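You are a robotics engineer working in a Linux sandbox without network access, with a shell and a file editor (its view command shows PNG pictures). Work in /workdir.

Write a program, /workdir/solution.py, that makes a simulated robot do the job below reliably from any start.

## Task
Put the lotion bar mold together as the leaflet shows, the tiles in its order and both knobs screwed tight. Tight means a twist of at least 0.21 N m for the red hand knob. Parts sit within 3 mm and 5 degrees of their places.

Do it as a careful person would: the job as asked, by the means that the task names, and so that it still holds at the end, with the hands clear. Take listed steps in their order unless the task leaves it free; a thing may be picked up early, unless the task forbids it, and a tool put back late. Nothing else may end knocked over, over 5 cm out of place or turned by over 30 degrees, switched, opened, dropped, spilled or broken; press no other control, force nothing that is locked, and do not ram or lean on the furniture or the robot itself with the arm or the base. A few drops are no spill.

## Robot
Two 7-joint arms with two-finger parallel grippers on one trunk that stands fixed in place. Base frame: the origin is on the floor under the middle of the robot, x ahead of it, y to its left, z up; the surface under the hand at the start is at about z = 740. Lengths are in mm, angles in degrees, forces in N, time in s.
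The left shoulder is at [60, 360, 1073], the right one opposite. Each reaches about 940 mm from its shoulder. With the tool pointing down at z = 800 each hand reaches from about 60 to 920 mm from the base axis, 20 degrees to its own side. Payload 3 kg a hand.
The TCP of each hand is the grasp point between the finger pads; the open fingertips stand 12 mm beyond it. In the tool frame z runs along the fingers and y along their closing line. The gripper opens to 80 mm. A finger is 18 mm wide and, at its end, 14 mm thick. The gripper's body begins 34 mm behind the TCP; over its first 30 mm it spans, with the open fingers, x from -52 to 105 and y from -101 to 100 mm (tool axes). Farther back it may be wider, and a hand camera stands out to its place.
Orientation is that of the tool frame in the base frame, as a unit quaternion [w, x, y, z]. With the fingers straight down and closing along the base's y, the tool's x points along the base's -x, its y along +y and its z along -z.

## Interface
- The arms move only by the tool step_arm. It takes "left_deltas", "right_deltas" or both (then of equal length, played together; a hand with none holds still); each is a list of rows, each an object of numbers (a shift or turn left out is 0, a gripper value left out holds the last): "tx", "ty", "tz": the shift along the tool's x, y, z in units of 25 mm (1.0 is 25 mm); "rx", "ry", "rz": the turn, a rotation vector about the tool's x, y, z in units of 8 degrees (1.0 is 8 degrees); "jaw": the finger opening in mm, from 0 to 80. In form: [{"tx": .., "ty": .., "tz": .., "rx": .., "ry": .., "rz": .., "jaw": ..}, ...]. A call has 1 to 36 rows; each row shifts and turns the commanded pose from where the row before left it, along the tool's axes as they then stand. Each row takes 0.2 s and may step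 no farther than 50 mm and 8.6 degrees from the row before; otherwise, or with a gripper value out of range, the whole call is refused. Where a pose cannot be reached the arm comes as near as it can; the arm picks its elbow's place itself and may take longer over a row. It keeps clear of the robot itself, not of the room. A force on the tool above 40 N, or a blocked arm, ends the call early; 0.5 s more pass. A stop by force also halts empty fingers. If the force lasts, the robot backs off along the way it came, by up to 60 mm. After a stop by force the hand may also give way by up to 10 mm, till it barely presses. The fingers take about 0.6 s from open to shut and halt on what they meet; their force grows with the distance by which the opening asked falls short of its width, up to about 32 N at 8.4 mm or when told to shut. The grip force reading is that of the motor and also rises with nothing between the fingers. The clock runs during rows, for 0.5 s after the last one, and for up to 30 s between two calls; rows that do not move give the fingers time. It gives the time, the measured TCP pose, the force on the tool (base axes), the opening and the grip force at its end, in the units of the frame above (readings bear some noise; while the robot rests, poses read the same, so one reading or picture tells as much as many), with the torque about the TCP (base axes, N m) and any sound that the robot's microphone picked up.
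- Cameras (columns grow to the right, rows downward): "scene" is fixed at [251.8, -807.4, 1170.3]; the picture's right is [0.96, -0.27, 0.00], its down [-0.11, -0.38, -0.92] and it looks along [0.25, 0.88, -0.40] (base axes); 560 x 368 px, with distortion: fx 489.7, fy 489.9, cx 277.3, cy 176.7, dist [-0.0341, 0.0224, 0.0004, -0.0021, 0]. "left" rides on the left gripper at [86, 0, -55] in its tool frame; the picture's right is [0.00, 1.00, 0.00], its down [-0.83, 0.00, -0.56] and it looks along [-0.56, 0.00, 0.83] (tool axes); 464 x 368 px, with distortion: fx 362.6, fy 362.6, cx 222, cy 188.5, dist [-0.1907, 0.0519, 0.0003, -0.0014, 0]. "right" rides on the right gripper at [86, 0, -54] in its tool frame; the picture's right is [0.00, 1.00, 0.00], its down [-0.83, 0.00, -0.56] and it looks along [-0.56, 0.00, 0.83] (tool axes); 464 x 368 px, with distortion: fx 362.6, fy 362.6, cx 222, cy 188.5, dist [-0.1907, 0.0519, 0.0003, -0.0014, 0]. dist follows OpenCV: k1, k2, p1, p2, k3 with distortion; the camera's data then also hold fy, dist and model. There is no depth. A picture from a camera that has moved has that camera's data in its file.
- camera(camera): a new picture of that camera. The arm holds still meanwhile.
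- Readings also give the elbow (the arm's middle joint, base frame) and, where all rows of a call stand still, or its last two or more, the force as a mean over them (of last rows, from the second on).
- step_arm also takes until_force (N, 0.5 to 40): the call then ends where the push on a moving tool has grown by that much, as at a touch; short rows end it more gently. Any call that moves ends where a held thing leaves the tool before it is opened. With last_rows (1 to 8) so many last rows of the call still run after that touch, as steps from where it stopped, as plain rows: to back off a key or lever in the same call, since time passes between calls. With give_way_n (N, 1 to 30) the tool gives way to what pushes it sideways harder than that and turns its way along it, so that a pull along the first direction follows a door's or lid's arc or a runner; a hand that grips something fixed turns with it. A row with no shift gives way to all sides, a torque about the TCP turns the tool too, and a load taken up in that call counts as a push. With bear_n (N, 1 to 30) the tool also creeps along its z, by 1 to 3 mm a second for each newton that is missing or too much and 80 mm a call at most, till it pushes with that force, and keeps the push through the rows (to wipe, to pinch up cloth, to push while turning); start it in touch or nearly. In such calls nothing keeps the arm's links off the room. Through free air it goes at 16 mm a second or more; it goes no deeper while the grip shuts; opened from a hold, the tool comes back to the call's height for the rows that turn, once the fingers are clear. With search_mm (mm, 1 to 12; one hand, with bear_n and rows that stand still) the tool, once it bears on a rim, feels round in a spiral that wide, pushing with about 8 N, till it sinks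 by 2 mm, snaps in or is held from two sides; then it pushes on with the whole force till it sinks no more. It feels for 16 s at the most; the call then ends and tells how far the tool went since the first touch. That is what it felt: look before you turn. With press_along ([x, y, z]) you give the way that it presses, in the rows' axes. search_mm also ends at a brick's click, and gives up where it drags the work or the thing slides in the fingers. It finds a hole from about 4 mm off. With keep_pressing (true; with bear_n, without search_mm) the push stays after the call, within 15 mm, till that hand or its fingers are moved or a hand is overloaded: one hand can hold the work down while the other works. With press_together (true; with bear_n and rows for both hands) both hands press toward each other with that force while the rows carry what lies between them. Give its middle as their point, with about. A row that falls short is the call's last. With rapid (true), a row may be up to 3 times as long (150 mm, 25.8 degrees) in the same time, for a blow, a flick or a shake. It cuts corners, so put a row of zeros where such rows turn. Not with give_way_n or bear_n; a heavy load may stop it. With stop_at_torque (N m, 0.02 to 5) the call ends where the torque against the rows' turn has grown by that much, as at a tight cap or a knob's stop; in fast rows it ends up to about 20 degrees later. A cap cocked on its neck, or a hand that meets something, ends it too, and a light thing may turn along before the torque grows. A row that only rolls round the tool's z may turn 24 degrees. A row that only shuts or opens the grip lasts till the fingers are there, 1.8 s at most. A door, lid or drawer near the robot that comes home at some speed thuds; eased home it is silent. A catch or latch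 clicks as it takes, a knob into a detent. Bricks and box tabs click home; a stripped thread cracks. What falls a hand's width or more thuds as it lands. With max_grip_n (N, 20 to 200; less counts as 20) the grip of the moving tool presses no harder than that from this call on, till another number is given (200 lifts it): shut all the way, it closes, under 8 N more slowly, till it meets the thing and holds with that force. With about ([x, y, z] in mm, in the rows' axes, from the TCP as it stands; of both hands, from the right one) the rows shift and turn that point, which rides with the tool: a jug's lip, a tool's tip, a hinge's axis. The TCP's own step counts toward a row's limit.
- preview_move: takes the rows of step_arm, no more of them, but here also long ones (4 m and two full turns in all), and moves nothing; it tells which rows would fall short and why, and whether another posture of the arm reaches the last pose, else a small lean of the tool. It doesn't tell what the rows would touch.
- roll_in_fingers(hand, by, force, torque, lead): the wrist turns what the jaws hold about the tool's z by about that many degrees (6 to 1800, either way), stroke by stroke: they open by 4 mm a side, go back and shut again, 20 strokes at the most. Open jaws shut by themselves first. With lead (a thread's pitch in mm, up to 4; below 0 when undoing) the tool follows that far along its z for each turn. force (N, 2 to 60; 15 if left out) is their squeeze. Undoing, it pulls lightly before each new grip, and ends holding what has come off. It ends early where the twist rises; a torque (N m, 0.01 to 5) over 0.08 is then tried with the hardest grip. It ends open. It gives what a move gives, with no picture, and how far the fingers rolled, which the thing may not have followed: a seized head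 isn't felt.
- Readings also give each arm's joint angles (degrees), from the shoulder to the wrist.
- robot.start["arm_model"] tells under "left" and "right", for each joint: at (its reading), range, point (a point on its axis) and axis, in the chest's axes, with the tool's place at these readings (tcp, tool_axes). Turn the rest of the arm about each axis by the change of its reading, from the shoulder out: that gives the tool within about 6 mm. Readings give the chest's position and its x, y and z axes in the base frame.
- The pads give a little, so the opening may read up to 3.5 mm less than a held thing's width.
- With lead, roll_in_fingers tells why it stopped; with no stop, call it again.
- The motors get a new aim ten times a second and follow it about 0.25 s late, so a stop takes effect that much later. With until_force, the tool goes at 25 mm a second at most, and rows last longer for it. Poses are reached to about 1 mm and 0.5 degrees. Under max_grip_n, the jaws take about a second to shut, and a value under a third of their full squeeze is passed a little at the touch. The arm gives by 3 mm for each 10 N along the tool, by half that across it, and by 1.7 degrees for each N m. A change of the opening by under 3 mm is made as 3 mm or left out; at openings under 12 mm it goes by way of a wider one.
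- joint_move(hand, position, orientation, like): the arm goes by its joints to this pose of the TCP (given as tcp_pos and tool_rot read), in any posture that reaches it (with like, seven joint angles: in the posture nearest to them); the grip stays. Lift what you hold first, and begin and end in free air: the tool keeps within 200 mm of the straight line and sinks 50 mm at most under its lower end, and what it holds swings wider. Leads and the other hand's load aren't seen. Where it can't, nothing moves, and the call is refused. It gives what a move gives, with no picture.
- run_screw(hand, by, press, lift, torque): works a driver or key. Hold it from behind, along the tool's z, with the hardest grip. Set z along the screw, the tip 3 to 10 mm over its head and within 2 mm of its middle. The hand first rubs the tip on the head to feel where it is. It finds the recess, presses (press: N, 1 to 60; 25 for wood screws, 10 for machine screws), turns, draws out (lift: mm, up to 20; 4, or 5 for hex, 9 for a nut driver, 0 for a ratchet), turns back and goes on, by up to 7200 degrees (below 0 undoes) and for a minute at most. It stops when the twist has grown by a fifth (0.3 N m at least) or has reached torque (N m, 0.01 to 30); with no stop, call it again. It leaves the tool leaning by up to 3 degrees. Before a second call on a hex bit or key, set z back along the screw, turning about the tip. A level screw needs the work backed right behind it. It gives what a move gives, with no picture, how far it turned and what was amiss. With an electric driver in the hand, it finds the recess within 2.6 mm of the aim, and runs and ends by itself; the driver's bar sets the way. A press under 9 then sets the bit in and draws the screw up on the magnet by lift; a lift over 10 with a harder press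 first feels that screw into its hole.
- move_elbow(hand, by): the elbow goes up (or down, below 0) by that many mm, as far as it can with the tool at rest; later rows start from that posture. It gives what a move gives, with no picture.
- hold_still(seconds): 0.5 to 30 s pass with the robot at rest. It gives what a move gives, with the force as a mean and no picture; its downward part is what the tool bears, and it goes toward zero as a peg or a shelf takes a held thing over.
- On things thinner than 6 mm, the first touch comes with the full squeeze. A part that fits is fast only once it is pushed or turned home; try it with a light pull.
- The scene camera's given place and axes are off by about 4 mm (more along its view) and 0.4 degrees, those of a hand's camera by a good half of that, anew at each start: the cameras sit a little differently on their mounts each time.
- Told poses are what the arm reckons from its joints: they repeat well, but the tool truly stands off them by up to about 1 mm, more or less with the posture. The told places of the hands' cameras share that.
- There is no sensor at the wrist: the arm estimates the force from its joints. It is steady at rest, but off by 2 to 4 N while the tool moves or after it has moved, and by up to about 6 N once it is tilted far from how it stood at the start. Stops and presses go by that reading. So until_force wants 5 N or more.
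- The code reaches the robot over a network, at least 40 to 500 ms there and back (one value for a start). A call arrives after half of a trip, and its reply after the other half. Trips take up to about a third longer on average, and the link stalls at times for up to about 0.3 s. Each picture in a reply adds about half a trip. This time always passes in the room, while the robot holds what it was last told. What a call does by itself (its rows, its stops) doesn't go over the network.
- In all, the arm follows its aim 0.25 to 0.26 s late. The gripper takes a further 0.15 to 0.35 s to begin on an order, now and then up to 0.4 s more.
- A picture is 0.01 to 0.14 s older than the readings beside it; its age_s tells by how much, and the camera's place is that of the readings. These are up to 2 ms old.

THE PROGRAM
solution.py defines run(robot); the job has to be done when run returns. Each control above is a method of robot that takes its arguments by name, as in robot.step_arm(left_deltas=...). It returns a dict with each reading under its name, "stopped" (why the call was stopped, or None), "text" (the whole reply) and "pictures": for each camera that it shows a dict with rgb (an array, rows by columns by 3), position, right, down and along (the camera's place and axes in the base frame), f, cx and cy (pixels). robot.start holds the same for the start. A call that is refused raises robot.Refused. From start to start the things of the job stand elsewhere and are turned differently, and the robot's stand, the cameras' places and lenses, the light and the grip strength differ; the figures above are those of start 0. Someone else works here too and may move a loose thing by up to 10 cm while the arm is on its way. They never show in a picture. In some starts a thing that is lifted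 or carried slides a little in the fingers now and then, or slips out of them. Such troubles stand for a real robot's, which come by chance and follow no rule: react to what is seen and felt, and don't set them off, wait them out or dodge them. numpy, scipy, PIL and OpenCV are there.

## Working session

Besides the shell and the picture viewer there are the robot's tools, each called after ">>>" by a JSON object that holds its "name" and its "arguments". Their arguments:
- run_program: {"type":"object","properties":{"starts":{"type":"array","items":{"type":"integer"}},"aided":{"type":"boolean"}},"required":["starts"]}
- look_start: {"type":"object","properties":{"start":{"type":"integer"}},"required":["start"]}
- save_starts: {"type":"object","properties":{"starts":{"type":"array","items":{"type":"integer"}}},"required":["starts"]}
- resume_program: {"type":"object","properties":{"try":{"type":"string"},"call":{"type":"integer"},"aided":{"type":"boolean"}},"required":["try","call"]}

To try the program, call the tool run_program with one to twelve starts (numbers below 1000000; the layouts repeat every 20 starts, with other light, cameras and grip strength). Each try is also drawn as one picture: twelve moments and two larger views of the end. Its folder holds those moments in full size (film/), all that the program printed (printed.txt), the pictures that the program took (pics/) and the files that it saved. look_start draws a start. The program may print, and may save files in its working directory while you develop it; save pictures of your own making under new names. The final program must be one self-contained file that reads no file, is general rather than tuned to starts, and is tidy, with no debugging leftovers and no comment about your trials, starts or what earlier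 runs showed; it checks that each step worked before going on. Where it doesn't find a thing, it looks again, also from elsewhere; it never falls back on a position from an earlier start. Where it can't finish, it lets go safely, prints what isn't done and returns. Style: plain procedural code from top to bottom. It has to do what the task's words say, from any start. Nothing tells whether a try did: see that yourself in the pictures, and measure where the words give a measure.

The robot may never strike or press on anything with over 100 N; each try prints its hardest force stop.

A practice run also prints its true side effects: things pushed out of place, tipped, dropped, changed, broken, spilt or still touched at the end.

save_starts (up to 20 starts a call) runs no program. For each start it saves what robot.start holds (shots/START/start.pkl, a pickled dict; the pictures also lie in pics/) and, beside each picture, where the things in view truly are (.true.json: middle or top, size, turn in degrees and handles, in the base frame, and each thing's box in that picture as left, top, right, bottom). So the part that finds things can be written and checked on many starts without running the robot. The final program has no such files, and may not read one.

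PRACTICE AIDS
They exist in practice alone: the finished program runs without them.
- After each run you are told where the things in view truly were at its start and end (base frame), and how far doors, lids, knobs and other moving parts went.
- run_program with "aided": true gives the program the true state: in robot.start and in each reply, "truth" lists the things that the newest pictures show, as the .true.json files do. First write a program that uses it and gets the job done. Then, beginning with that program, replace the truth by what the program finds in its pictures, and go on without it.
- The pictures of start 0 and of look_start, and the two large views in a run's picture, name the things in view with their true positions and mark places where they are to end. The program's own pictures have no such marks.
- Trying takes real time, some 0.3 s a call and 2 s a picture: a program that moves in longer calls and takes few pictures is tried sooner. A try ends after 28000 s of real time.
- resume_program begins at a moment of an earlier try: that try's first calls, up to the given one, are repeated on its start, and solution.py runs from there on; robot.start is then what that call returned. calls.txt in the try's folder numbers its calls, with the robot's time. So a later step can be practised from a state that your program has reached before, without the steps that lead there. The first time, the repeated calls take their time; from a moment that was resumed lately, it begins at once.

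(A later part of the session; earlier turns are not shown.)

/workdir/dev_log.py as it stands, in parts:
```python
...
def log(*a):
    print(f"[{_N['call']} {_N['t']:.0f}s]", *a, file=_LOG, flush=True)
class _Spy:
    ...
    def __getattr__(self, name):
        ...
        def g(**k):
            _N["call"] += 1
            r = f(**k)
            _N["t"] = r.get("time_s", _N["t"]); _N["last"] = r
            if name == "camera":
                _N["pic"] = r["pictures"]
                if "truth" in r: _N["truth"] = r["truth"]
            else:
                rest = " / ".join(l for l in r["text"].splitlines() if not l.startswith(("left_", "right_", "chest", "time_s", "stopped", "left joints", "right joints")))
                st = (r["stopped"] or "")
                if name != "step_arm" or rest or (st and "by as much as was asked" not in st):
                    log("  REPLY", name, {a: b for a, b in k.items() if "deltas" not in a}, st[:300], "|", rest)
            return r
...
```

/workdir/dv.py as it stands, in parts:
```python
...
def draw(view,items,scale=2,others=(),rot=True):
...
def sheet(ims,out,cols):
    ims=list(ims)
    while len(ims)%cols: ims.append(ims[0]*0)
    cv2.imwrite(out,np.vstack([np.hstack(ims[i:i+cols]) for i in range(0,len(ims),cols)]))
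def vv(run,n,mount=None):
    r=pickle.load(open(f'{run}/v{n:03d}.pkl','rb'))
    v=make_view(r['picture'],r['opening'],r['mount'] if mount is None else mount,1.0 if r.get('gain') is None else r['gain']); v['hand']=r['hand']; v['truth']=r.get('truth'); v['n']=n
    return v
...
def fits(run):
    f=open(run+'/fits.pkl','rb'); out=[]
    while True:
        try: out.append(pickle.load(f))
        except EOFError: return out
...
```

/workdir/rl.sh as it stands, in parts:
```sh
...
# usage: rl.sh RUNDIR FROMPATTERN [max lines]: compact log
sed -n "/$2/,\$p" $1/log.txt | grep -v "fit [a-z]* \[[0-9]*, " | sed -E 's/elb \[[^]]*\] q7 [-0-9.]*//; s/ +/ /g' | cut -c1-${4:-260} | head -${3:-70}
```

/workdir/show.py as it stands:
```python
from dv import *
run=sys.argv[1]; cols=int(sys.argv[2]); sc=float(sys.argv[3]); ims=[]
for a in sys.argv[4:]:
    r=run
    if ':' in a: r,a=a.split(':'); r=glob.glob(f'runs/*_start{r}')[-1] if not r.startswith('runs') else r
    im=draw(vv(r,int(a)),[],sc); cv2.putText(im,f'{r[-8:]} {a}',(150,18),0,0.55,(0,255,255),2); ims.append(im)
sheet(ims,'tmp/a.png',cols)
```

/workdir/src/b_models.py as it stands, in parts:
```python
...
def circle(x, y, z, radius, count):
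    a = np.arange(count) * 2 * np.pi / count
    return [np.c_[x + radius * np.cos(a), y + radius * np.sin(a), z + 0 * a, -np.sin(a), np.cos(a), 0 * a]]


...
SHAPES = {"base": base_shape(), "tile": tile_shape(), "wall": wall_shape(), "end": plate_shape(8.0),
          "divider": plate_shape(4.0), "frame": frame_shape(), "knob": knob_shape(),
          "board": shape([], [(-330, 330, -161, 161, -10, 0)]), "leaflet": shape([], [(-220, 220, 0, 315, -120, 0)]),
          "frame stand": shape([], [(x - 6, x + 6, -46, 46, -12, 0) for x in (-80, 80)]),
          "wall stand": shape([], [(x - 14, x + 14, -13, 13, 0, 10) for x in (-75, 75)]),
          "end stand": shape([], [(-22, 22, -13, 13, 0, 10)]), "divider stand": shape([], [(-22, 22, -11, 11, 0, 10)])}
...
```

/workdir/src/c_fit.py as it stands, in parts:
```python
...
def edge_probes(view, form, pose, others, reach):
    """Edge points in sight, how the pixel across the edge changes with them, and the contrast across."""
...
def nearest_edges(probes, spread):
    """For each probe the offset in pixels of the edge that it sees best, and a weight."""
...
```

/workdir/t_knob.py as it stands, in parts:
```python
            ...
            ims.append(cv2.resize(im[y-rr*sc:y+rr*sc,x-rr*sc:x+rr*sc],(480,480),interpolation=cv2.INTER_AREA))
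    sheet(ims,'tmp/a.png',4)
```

```bash
cd /workdir && cat > ev.py <<'E'
"""ev.py RUNDIR...: one line per mount, only those with something unusual (-a: all)"""
import sys,re
every='-a' in sys.argv
for run in [a for a in sys.argv[1:] if a[0]!='-']:
    print('==',run, open(run+'/printed.txt').read().strip()[-200:])
    cur=['start']; odd=False; press=''; out=[]
    def flush():
        if odd or every:
            s=' '.join(cur); print('  ',s if len(s)<700 else s[:700]+'...')
    for l in open(run+'/log.txt'):
        m=re.match(r'\[(\d+) (\d+)s\]\s+(.*)',l); 
        if not m: continue
        c,t,r=m.groups(); r=re.sub(' +',' ',r)
        if r.startswith('MOUNT'): flush(); cur=[f'[{c}]',r[6:]+':']; odd=False; picks=0
        elif r.startswith('CHOOSE'):
            m=re.search(r'(left|right) cost (\S+) grip <.*? l(\S+)> w(\S+) tilt (\S+)',r)
            cur.append(f"plan({m[1][0]} c{m[2]} t{180-float(m[3]):.0f} w{m[4]}{'' if m[5]=='None' else ' REGRIP'})" if m else 'NOPLAN'); odd|=not m or m[5]!='None'
        elif r.startswith('look'): view=r.split()[1]
        elif r.startswith('PICK') and 'held' not in r: cur.append(f"PICK-{r.split()[2]}@{c}v{view}"); odd=True
        elif r.startswith('PUSH_HOME'): x=float(r.split('-> ')[1].split()[0]); cur.append(f'push{x:.0f}'); odd|=x>2 and 'knob' not in cur[1]
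        elif r.startswith('LINE_UP') and 'None' in r.split('->')[1]: cur.append(f'LOST@{c}v{view}'); odd=True
        elif r.startswith('SITS') and 'False' in r: cur.append(f'NOTSIT@{c}v{view}'); odd=True
        elif r.startswith(('INSPECT','MEASURE_MOLD')) and 'False' in r: cur.append(f'{r.split()[0]}-no@{c}v{view}'); odd=True
        elif r.startswith('FOUND'): cur.append(f'survey@{c}v{view}({r.count(";")+1})'); odd|=cur[0]!='start' or r.count(';')!=15
        elif r.startswith('TURN_KNOB'): cur.append('T' if 'True' in r else 't'); odd=True
        elif r.startswith('EVENT'): cur.append(r[6:]+f'@{c}v{view}'); odd=True
        elif r.startswith('REPLY'):
            m=re.search(r'hardest press.*?(\d+ N) / stops so far: (\d+)',r)
            if m and m[0]!=press: press=m[0]; cur.append(f'PRESS({m[1]},{m[2]})@{c}'); odd=True
            r=re.sub(r'hardest press.*?so far: \d+ N / stops so far: \d+','',r); r=re.sub(r'^REPLY \w+ \{.*?\}','',r); r=re.sub(r'fingers rolled.*','',r).strip(' |/')
            if r:
                r=re.sub(r'hand out of reach.*?\(row \d+: (.*?)( \(1 is|;).*',r'REACH \1',r)[:70]
                if not cur[-1].startswith('{'+r): cur.append('{'+r+'}@'+c)
                odd=True
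    flush()
E
python ev.py runs/020_start4*
```

```text
== runs/020_start40 Not done: divider gave up
   [61] tile green: plan(l c1.8 t0 w54) PICK-lost@69v25 INSPECT-no@73v27 {stopped in row 6 (left hand): the arm was blocked; the commanded pose }@82 {the left forearm leant on something, up to 21 N / stops so far: 1}@83 {stopped in row 2 (left hand): the arm was blocked (forearm on somethin}@85 {stops so far: 2}@86 PRESS(32 N,3)@88 {stopped in row 2 (left hand): the arm was blocked; the commanded pose }@88 PRESS(32 N,4)@91 {stopped in row 2 (left hand): the arm was blocked; the commanded pose }@91 {the left forearm leant on something, up to 24 N}@92 survey@93v35(14) {the left forearm leant on something, up to 15 N}@94 PRESS(32 N,5)@95 {stopped in row 2 (left hand): the arm was blocked; the comm...
   [117] tile pink: plan(l c2.5 t0 w54) {stopped in row 4 (left hand): the force on the tool changed by as much}@134 push1
   [170] wall pale: plan(r c0.1 t0 w8) {stopped in row 4 (right hand): the force on the tool changed by as muc}@181 push0
   [184] end teal: plan(r c4.3 t0 w8) {stopped in row 15 (right hand): the force on the tool changed by as mu}@199 push-0
   [216] divider pale: plan(r c1.2 t0 w4) {stopped in row 15 (right hand): the force on the tool changed by as mu}@227 push-0 NOTSIT@230v77 survey@252v87(6) plan(r c1.2 t0 w4) {stopped in row 3 (right hand): the force on the tool changed by as muc}@263 push38 {stopped in row 3 (right hand): the force on the tool changed by as muc}@272 push38 {stopped in row 4 (right hand): the force on the tool changed by as muc}@277 push38
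   [281] divider pale: plan(r c1.3 t0 w4) {stopped in row 3 (right hand): the force on the tool changed by as muc}@292 push41 {stopped in row 3 (right hand): the force on the tool changed by as muc}@297 push40 {stopped in row 3 (right hand): the force on the tool changed by as muc}@302 push40
   [320] divider pale: survey@338v113(3)
== runs/020_start41 Not done: divider gave up
   [77] tile pink: plan(l c2.2 t0 w54) push3 push3 push0
   [105] tile orange: plan(l c5.2 t0 w54) push5 push1
   [170] end teal: plan(r c8.8 t38 w8) push21
   [185] divider pale: plan(l c0.3 t0 w4) push18
   [216] divider pale: plan(l c3.3 t0 w4) push19
   [232] divider pale: plan(r c5.3 t30 w4) {right REACH joint 1, 2 at its end}@241 push88 {right REACH joint 1, 2 at its end}@250 push81 {right REACH joint 1, 2 at its end}@260 push79 {right REACH joint 1, 2 at its end}@270 NOTSIT@273v84 survey@295v94(4) NOPLAN {right REACH joint 1 at its end}@298
== runs/020_start42 Not done: clamp frame gave up
   [61] tile green: plan(l c2.0 t0 w34 REGRIP) plan(l c2.5 t0 w54) push0
   [131] wall pale: plan(l c-0.3 t0 w8) {stopped in row 5 (left hand): the held thing left the tool; the comman}@138 LOST@139v48 survey@160v58(11) plan(l c-0.3 t0 w8) push1
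   [189] end teal: plan(r c4.2 t0 w8) {stopped in row 5 (right hand): the held thing left the tool; the comma}@197 LOST@198v69 survey@220v79(9) plan(r c4.2 t0 w8) push-0
   [248] divider pale: plan(l c1.1 t0 w4) push21
   [312] frame dark: plan(r c5.4 t0 w12) {stopped in row 3 (right hand): the force on the tool passed its limit }@315 {stopped in row 6 (right hand): the force on the tool changed by as muc}@317 {stops so far: 1, the hardest at 40 N}@318 PICK-lost@318v107 {stops so far: 1, the hardest at 40 N}@319 survey@340v117(3) plan(r c3.4 t0 w12) {stops so far: 1, the hardest at 40 N}@341 {stopped in row 3 (right hand): the force on the tool passed its limit }@343 {stopped in row 6 (right hand): the force on the tool changed by as muc}@345 {stops so far: 2, the hardest at 40 N}@346 PICK-lost@346v119 {stops so far: 2, the hardest at 40 N}@347 survey@368v129(3) plan(r c4.7 t0 w12) {stops so far: 2, the harde...
== runs/020_start43 Not done: clamp frame gave up
   [59] tile green: plan(l c1.9 t0 w34 REGRIP) plan(l c2.5 t0 w54) push2
   [111] tile orange: plan(l c2.8 t8 w54) push3 push3 push3
   [253] frame dark: plan(r c5.8 t0 w12) push8 push6 NOTSIT@272v83 survey@294v93(2) survey@312v101(2) survey@330v109(2)
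== runs/020_start44 Not done: divider gave up
   [59] tile green: plan(l c2.2 t0 w54) push3 push3 push0
   [87] tile pink: plan(l c5.0 t0 w54) push5 push4 push3
   [191] divider pale: plan(r c1.2 t0 w4) push0 NOTSIT@205v63 survey@227v73(6) plan(r c1.2 t0 w4) push38 push38 push38
   [252] divider pale: plan(r c1.3 t0 w4) push12
   [266] divider pale: plan(r c1.4 t0 w4) push16
   [280] divider pale: survey@298v95(3) survey@316v103(3)
== runs/020_start46 Not done: divider gave up
   [113] wall pale: plan(l c-0.5 t0 w8) push3 push3 push1
   [137] wall pale: plan(l c-0.4 t0 w8) push3 push1
   [199] divider pale: plan(r c1.3 t0 w4) push0 NOTSIT@213v66 survey@235v76(5) plan(r c1.3 t0 w4) push38 push37 push37 NOTSIT@260v82 survey@282v92(4) plan(r c1.3 t0 w4) push43 push42 push42 NOTSIT@307v98 survey@329v108(3)
== runs/020_start47 Not done: divider gave up
   [41] tile purple: plan(l c3.0 t0 w54) PICK-lost@49v19 INSPECT-no@53v21 survey@70v29(15) plan(l c2.5 t0 w54) push0
   [229] divider pale: plan(r c3.5 t15 w4) {right REACH joint 1 at its end}@238 push89 {right REACH joint 1 at its end}@247 push87 {right REACH joint 1 at its end}@257 push83 {right REACH joint 1 at its end}@267 NOTSIT@270v89 survey@292v99(4) plan(r c3.6 t15 w4) PICK-lost@296v101 {right REACH joint 1 at its end}@313 survey@318v111(4) NOPLAN
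== runs/020_start48 Not done: divider gave up
   [41] tile purple: plan(l c3.6 t22 w54) PICK-lost@47v18 plan(l c3.6 t15 w54) push2
   [103] tile orange: plan(l c2.9 t8 w54) push3 push1
   [140] wall pale: plan(l c-0.4 t0 w8) push2 push2
   [205] divider pale: plan(r c1.3 t0 w4) push-1 NOTSIT@220v70 survey@242v80(5) plan(r c1.4 t0 w4) push38 push38 push38
   [267] divider pale: plan(l c1.3 t0 w4) push25 push25 push25 NOTSIT@293v92 survey@314v102(3) {right REACH joint 1 at its end}@327 survey@332v110(3) {right REACH joint 1 at its end}@335
```

```bash
cd /workdir && sed -i 's/"by as much as was asked" not in st/"by as much as was asked" not in st/; s/rest = " \/ ".join(l for l in r\["text"\].splitlines() if not l.startswith(("left_"/rest = " \/ ".join(l for l in r["text"].splitlines() if not l.startswith(("left_"/' dev_log.py && sed -i "s/            if r:/            if r and 'by as much' not in r and 'stops so far' not in r[:14]:/" ev.py && grep -E "^\[(22[4-9]|230) " runs/020_start40/log.txt | grep -E "fit|MISFIT" | cut -c1-200; grep -E "^\[205 " runs/020_start44/log.txt | cut -c1-200;  grep -E "^\[213 " runs/020_start46/log.txt | cut -c1-200; cat > ov.py <<'E'
"""ov.py cols scale start:view ... : views with the last fits drawn"""
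from dv import *
cols=int(sys.argv[1]); sc=float(sys.argv[2]); ims=[]
for a in sys.argv[3:]:
    r,n=a.split(':'); n=int(n); r=sorted(glob.glob(f'runs/*_start{r}'))[-1] if '_' not in r else 'runs/'+r
    best={}
    for ns,k,g,(p,s),o,kw in fits(r):
        if n==ns[-1] and (k not in best or s>best[k][1]): best[k]=(p,s,kw.get('form'),[(SHAPES[a],b) for a,b in o if a!='mold'])
    v=vv(r,n); im=draw(v,[],sc,rot=False)
    for k,(p,s,form,o) in best.items():
        form=SHAPES.get(k,form)
        if form is None: continue
        pr=edge_probes(v,form,p,o,3)
        if not len(pr['points']): continue
        off,w=nearest_edges(pr,1.5)
        for q,o_,ww in zip(pr['pixels'],off,w):
            q=(q+0.5)*sc-0.5
            cv2.circle(im,(int(q[0]*16),int(q[1]*16)),12,((0,255,0) if k!='mold' else (255,255,0)) if abs(o_)<1 and ww>0.3 else ((0,0,255) if k!='mold' else (255,0,255)),-1,cv2.LINE_AA,4)
    im=cv2.rotate(im,cv2.ROTATE_180); cv2.putText(im,a+' '+' '.join(f'{k}{b[1]:.2f}' for k,b in best.items()),(100,18),0,0.55,(0,255,255),2); ims.append(im)
sheet(ims,'tmp/a.png',cols)
E
python ov.py 3 1.4 40:77 44:63 46:66
```

```text
[225 435s]    fit divider [76] [ 0.06 -0.07  0.04 -0.01  0.01  0.02] 0.76
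[225 435s]    fit divider [76] [-3.78 -0.08 -4.8  -0.01  7.28  0.02] 0.82
[225 435s]    fit mold [76] [ 0.47  0.32  0.16 -0.05 -0.01  0.08] 0.65
[225 435s]    fit mold [76] [ 0.52  0.57  0.34 -0.01  0.    0.13] 0.67
[230 445s]    fit mold [77] [-0.02  0.19 -0.22 -0.02 -0.02  0.04] 0.54
[230 445s]    fit mold [77] [-0.11  0.78  0.35 -0.01  0.01 -0.15] 0.47
[230 445s]    fit divider [77] [ 0.07 -0.39  0.53  0.06  0.18  0.22] 0.95
[230 445s]    fit divider [77] [-0.03 -0.41  4.37  0.2  -1.52  0.2 ] 0.96
[230 445s] MISFIT  right pale divider <[ 512.5 -120.3  775.5] h0.2 l1.6> <[60.  0. 20.] h90.0 l0.0> -> <[-0.  -0.4  4.4] h0.2 l1.5> (0.7s)
[205 334s]  look 63
[205 334s]    fit mold [63] [-0.21  0.    0.18  0.    0.04  0.03] 0.63
[205 334s]    fit mold [63] [-0.29 -0.02  0.41 -0.02  0.02 -0.04] 0.63
[205 334s]    fit divider [63] [-0.13  0.18  0.04 -0.01  0.07  0.05] 0.86
[205 334s]    fit divider [63] [ 0.02  0.06  2.58  0.02 -1.29 -0.04] 0.89
[205 334s] MISFIT  right pale divider <[516.6 -27.3 773.2] h1.4 l1.5> <[60.  0. 20.] h90.0 l0.0> -> <[0.  0.1 2.6] h-0.0 l1.3> (0.7s)
[205 334s] SITS  right pale divider <[516.6 -27.3 773.2] h1.4 l1.5> <[60.  0. 20.] h90.0 l0.0> -> False (0.7s)
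[205 334s] INSERT -> False (1.6s)
[213 415s]  look 66
[213 415s]    fit mold [66] [ 0.03 -0.33 -0.35  0.02  0.04  0.02] 0.63
[213 415s]    fit mold [66] [ 0.01 -0.37 -0.22 -0.    0.01 -0.03] 0.65
[213 415s]    fit divider [66] [-0.01  0.2   0.01 -0.02  0.06  0.1 ] 0.82
[213 415s]    fit divider [66] [ 0.04  0.26  3.85  0.16 -1.79  0.05] 0.87
[213 415s] MISFIT  right pale divider <[604.4 -21.8 774.7] h-2.5 l1.9> <[20.  0. 20.] h-90.0 l0.0> -> <[0.  0.3 3.8] h0.0 l1.8> (0.7s)
[213 415s] SITS  right pale divider <[604.4 -21.8 774.7] h-2.5 l1.9> <[20.  0. 20.] h-90.0 l0.0> -> False (0.7s)
[213 415s] INSERT -> False (1.5s)
```

View /workdir/tmp/a.png

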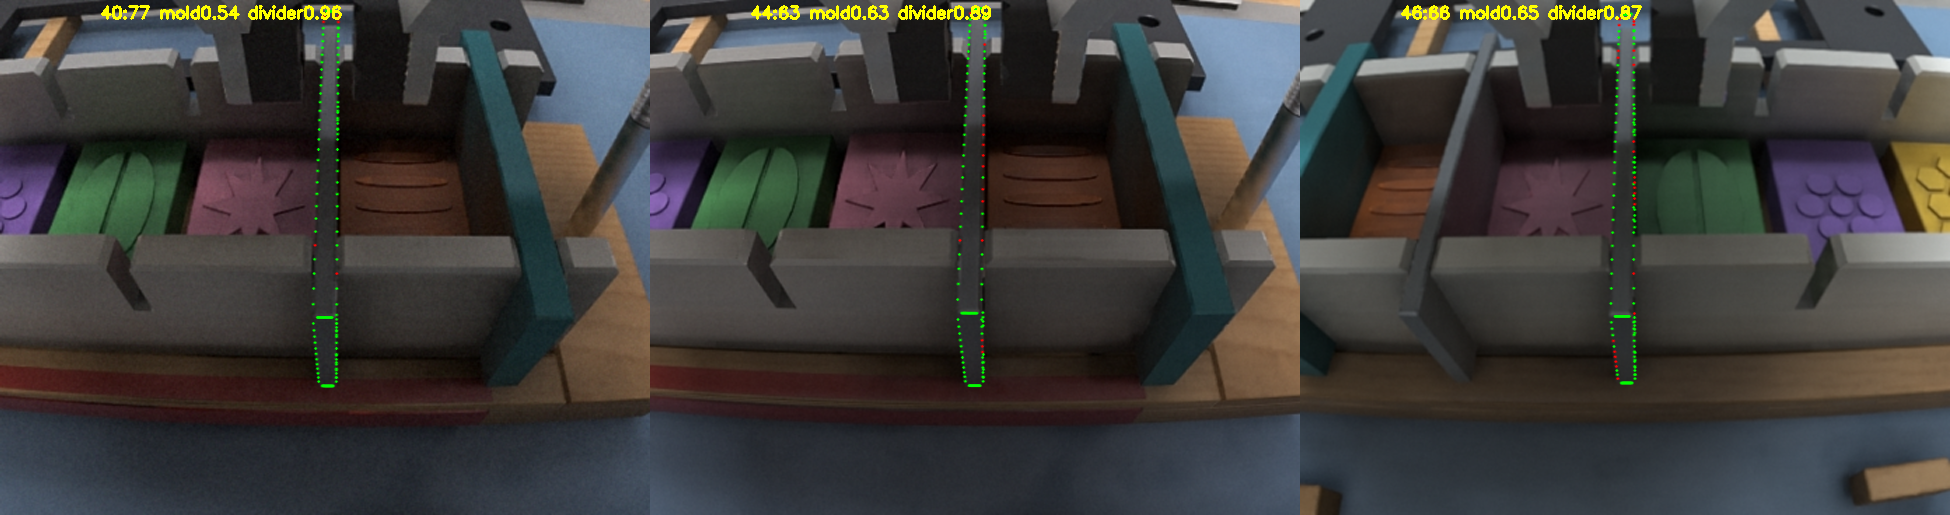

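```bash
cd /workdir && ls runs/020_start40/pics | head -3; cat runs/020_start40/pics/$(ls runs/020_start40/pics | grep json | head -1) | head -c 600; echo; f(){ grep -E " move " runs/020_start$1/log.txt | awk -F'[][ ]' -v a=$2 -v b=$3 '$2>=a && $2<=b' | sed -E 's/miss.*elb/elb/; s/ +/ /g' | cut -c1-110; }; echo 40; f 40 1 16; f 40 66 96; echo 47; f 47 215 238
```

```text
000_left.json
000_left.png
000_right.json
{"position": [576.8, 191.9, 1102.1], "right": [-0.0016, 1.0, -0.0009], "down": [0.8272, 0.0019, 0.5618], "along": [0.5618, 0.0002, -0.8272], "f": 362.6, "cx": 222.0, "cy": 188.5, "fy": 362.6, "dist": [-0.1907, 0.0519, 0.0003, -0.0014, 0], "model": "radial", "age_s": 0.107}
40
[1 2s] move r [ 400. -380. 1060.] elb [ -67. -355. 1374.] q7 -3.1 {'rest': 0} 
[2 4s] move l [ 530. 420. 1110.] elb [ 161. 369. 1383.] q7 -5.9 {'jaw': 80.0} 
[4 8s] move l [ 530. 160. 1110.] elb [ 185. 321. 1372.] q7 19.3 {'jaw': 80.0} 
[6 10s] move l [ 560. 130. 1060.] elb [ 153. 321. 1384.] q7 23.4 {'jaw': 80.0} 
[8 13s] move l [ 560. 380. 1060.] elb [ 117. 365. 1395.] q7 -2.0 {'jaw': 80.0} 
[10 16s] move l [ 400. 380. 1060.] elb [ -67. 369. 1374.] q7 -0.6 {'rest': 0} 
[11 19s] move r [ 530. -240. 1110.] elb [ 168. -341. 1380.] q7 12.0 {'jaw': 80.0} 
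[13 23s] move r [ 530. 20. 1110.] elb [ 247. -266. 1324.] q7 37.8 {'jaw': 80.0} 
[15 25s] move r [ 560. 50. 1060.] elb [ 220. -262. 1340.] q7 41.0 {'jaw': 80.0} 
[66 137s] move l [626.4 124.1 835.2] elb [ 252. 222. 1298.] q7 -83.2 {'jaw': 80.0} 
[68 140s] move l [626.2 124.3 787.2] elb [ 270. 209. 1272.] q7 -85.8 {'jaw': 65.0, 'rest': 3} 
[70 143s] move l [645.4 145.3 866.5] elb [ 257. 251. 1310.] q7 -122.1 {'jaw': 80.0} 
[72 147s] move l [612.9 149.6 866.5] elb [ 228. 230. 1321.] q7 -52.8 {'jaw': 80.0} 
[74 151s] move l [ 563.8 333.1 1110. ] elb [ 189. 314. 1369.] q7 9.1 {'jaw': 80.0} 
[76 154s] move l [ 563.8 73.1 1110. ] elb [ 203. 239. 1340.] q7 30.0 {'jaw': 80.0} 
[78 156s] move l [ 593.8 43.1 1060. ] elb [ 172. 225. 1348.] q7 34.9 {'jaw': 80.0} 
[80 159s] move l [ 593.8 293.1 1060. ] elb [ 148. 340. 1387.] q7 20.7 {'jaw': 80.0} 
[82 162s] move l [ 400. 380. 1060.] elb [ 23. 504. 1364.] q7 27.8 {'rest': 0} NOT
[83 164s] move r [ 563.8 -326.9 1110. ] elb [ 189. -347. 1373.] q7 -10.2 {'jaw': 80.0} 
[85 167s] move l [ 400. 380. 1060.] elb [ 21. 495. 1368.] q7 26.2 {'rest': 0} NOT
[86 170s] move r [ 563.8 -66.9 1110. ] elb [ 249. -276. 1326.] q7 14.4 {'jaw': 80.0} 
[88 172s] move l [ 400. 380. 1060.] elb [ -0. 492. 1366.] q7 23.3 {'rest': 0} NOT
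[89 174s] move r [ 593.8 -36.9 1060. ] elb [ 212. -285. 1352.] q7 16.0 {'jaw': 80.0} 
[91 176s] move l [ 400. 380. 1060.] elb [ -26. 503. 1353.] q7 22.1 {'rest': 0} NOT
[92 178s] move r [ 593.8 -286.9 1060. ] elb [ 151. -347. 1387.] q7 -8.4 {'jaw': 80.0} 
[94 190s] move r [ 400. -380. 1060.] elb [ -65. -363. 1375.] q7 -1.4 {'rest': 0} 
[95 191s] move l [654.2 196. 867.1] elb [ -25. 503. 1354.] q7 21.5 {'jaw': 80.0} NOT
47
[216 436s] move l [ 643.7 -105.7 851.3] elb [ 263. 140. 1204.] q7 -60.7 {'jaw': 80.0} 
[218 438s] move l [ 642.5 -105.5 803.2] elb [ 271. 135. 1181.] q7 -60.7 {'jaw': 15.0, 'rest': 3} 
[220 441s] move l [ 642.4 -105.2 781.1] elb [ 275. 133. 1168.] q7 -60.8 {'pace': 5, 'until_force': 10} 
[221 443s] move l [ 642.4 -104.9 781. ] elb [ 275. 133. 1168.] q7 -60.8 {'jaw': 0, 'rest': 4} 
[222 444s] move l [ 642.4 -104.8 806. ] elb [ 269. 133. 1181.] q7 -61.3 {'pace': 8} 
[223 449s] move l [660.7 119.1 851.1] elb [ 242. 171. 1267.] q7 1.0 {} 
[225 452s] move l [661.1 119.2 841.9] elb [ 245. 170. 1263.] q7 0.3 {'pace': 5} 
[226 456s] move l [661.1 119.2 798.9] elb [ 259. 164. 1243.] q7 -0.9 {'pace': 3, 'until_force': 8, 'rest': 0} 
[227 458s] move l [660.8 119.4 801.1] elb [ 259. 163. 1242.] q7 -0.5 {'jaw': 10.0, 'rest': 4} 
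[228 460s] move l [660.9 119.4 836.1] elb [ 249. 171. 1261.] q7 1.0 {'pace': 12} 
[230 465s] move l [ 400. 380. 1060.] elb [ -51. 544. 1319.] q7 25.7 {'rest': 0} 
[231 469s] move r [ 686.9 -108. 849.4] elb [ 345. -431. 1216.] q7 -49.7 {'jaw': 80.0} 
[233 472s] move r [ 686.3 -107. 801.6] elb [ 358. -428. 1189.] q7 -48.7 {'jaw': 15.0, 'rest': 3} 
[235 474s] move r [ 686.1 -107.1 779.6] elb [ 364. -436. 1165.] q7 -46.6 {'pace': 5, 'until_force': 10} 
[236 476s] move r [ 686.3 -107.1 779.7] elb [ 364. -436. 1165.] q7 -46.6 {'jaw': 0, 'rest': 4} 
[237 478s] move r [ 686.5 -107.1 804.7] elb [ 359. -440. 1179.] q7 -46.6 {'pace': 8} 
[238 482s] move r [658.4 159. 849.5] elb [ 386. -370. 1084.] q7 42.7 {} NOT
```

```bash
cd /workdir && cat > lr.sh <<'E'
#!/bin/bash
# usage: lr.sh RUNDIR FROMCALL TOCALL [grep pattern] [width]
awk -F'[][ ]' -v a=$2 -v b=$3 '$2>=a && $2<=b' runs/$1/log.txt | grep -v "fit [a-z]* \[[0-9]*, " | sed -E 's/elb \[[^]]*\] q(7| \[[^]]*\]) ?[-0-9.]*//; s/ +/ /g' | grep -E "${4:-.}" | cut -c1-${5:-200}
E
chmod +x lr.sh; ./lr.sh 020_start42 131 139 "move|REPLY|CHOOSE"; ./lr.sh 020_start42 160 198 "FOUND|CHOOSE|SITS|REPLY" 330; python show.py runs/020_start42 3 1.3 48 49 50 69 70 71
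```

```text
[131 259s] CHOOSE -> PLAN pale wall <[423.9 89. 751.9] h90.1 l0.0> left cost -0.3 grip <[ 0. -0. 34.8] h-0.0 l180.0> w8 tilt None seat <[ 0. 32. 14.] h180.0 l0.0> (0.1s)
[132 262s] move l [423.9 89. 856.6] miss [ 0.09 0.15 0.08 0. -0.16 -0.3 ] F [-0.3 -1. 0.5] w 79.6 {'jaw': 80.0} 
[134 264s] move l [422.7 90. 808.5] miss [-0.33 -0.08 -0.31 0.16 0. 0.03] F [-1. -1.1 1. ] w 18.7 {'jaw': 19.0, 'rest': 3} 
[136 267s] move l [422.6 89.9 786.4] miss [ 0.23 -0.12 0.44 0.16 0. -0.02] F [-3.3 -2.1 0.3] w 18.7 {'pace': 5, 'until_force': 10} 
[137 269s] move l [422.7 89.8 786.6] miss [ 0.01 0.04 0.02 0.08 0. -0.01] F [-2.1 -1.8 0. ] w 7.9 {'jaw': 0, 'rest': 4} 
[138 271s] REPLY step_arm {} stopped in row 5 (left hand): the held thing left the tool; the commanded pose is now the measured one | 
[138 271s] move l [422.7 89.9 811.6] miss [ 0.01 0.02 -0.09 0.04 0. -0. ] F [-2.4 -1.2 0.2] w 0.0 {'pace': 8} NOT
[160 305s] FOUND dark frame [675 89 763]; pale wall [470 89 752]; pale wall [423 90 752]; teal end [ 457 -156 752]; teal end [ 673 -156 752]; pale divider [ 500 -156 752]; pale divider [ 543 -156 752]; pale divider [ 587 -156 752]; pale divider [ 630 -156 752]; red knob [504 274 749]; red knob [414 257 746]
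[160 305s] CHOOSE -> PLAN pale wall <[423. 89.9 751.9] h90.0 l0.0> left cost -0.3 grip <[ 0. -0. 34.8] h-0.0 l180.0> w8 tilt None seat <[ 0. 32. 14.] h180.0 l0.0> (0.1s)
[175 339s] SITS left pale wall <[593. 89.2 763.7] h89.9 l0.1> <[ 0. 32. 14.] h180.0 l0.0> -> True (0.4s)
[175 339s] CHOOSE -> PLAN pale wall <[469.6 88.9 751.9] h90.2 l0.0> left cost -0.3 grip <[ 0. -0. 34.8] h-0.0 l180.0> w8 tilt None seat <[ 0. -32. 14.] h180.0 l0.0> (0.0s)
[189 360s] SITS left pale wall <[529. 89.5 764.3] h89.9 l0.3> <[ 0. -32. 14.] h180.0 l0.0> -> True (0.5s)
[189 360s] CHOOSE -> PLAN teal end <[ 457.1 -155.9 751.9] h90.6 l0.0> right cost 4.2 grip <[16. 0. 28.8] h180.0 l180.0> w8 tilt None seat <[102. 0. 20.] h90.0 l0.0> (3.8s)
[197 381s] REPLY step_arm {} stopped in row 5 (right hand): the held thing left the tool; the commanded pose is now the measured one | 
```

View /workdir/tmp/a.png

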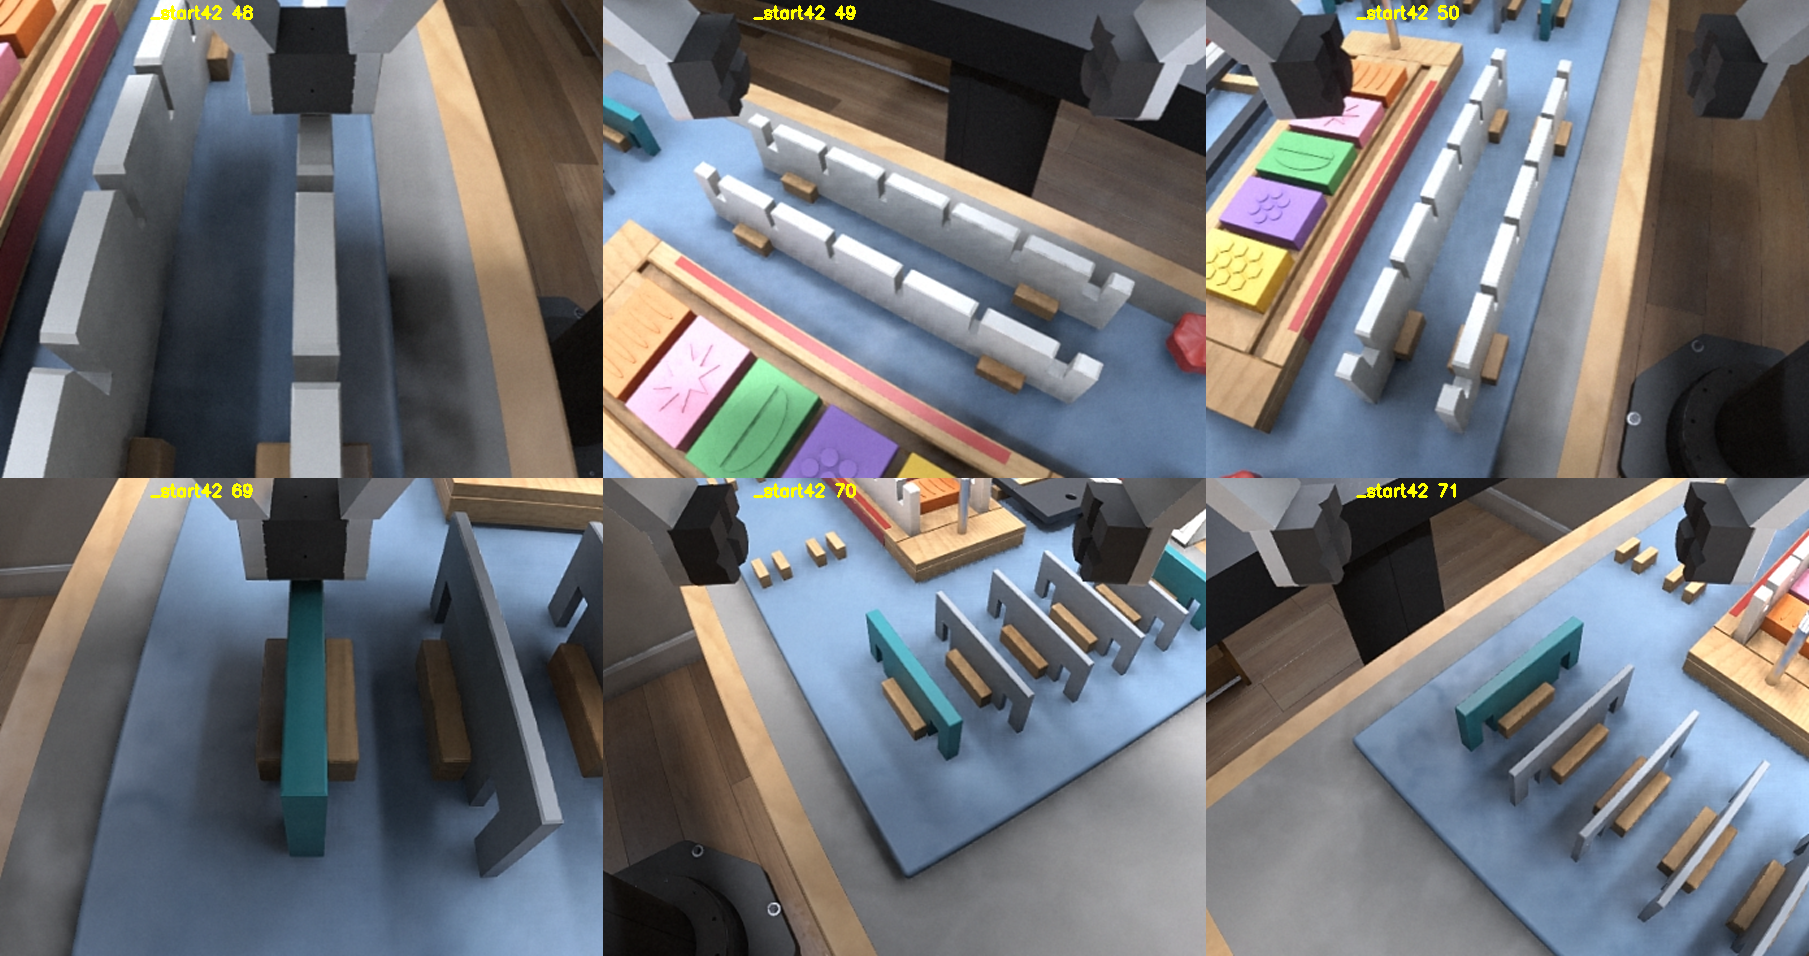

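```bash
cd /workdir && wc -l src/*.py && cat build.sh res.sh lr.sh
```

```text
   75 src/a_geom.py
  181 src/b_models.py
  182 src/c_fit.py
  140 src/d_find.py
   71 src/e_arm.py
  105 src/f_room.py
  118 src/g_grip.py
  219 src/h_measure.py
  243 src/i_job.py
 1334 total
#!/bin/bash
# usage: build.sh [extra files]  -> solution.py
cd /workdir; cat src/[a-z]_*.py "$@" > solution.py
#!/bin/bash
# usage: res.sh runs/NNN_startS CALL [extra]: dev build that resumes from the saved state
python - "$1" "$2" > tmp/state.py <<'P'
import sys,zlib,base64
print("_STATE =", repr(base64.b64encode(zlib.compress(open(f"{sys.argv[1]}/state{int(sys.argv[2]):04d}.pkl","rb").read())).decode()))
P
./build.sh dev_log.py tmp/state.py ${@:3}
#!/bin/bash
# usage: lr.sh RUNDIR FROMCALL TOCALL [grep pattern] [width]
awk -F'[][ ]' -v a=$2 -v b=$3 '$2>=a && $2<=b' runs/$1/log.txt | grep -v "fit [a-z]* \[[0-9]*, " | sed -E 's/elb \[[^]]*\] q(7| \[[^]]*\]) ?[-0-9.]*//; s/ +/ /g' | grep -E "${4:-.}" | cut -c1-${5:-200}
```

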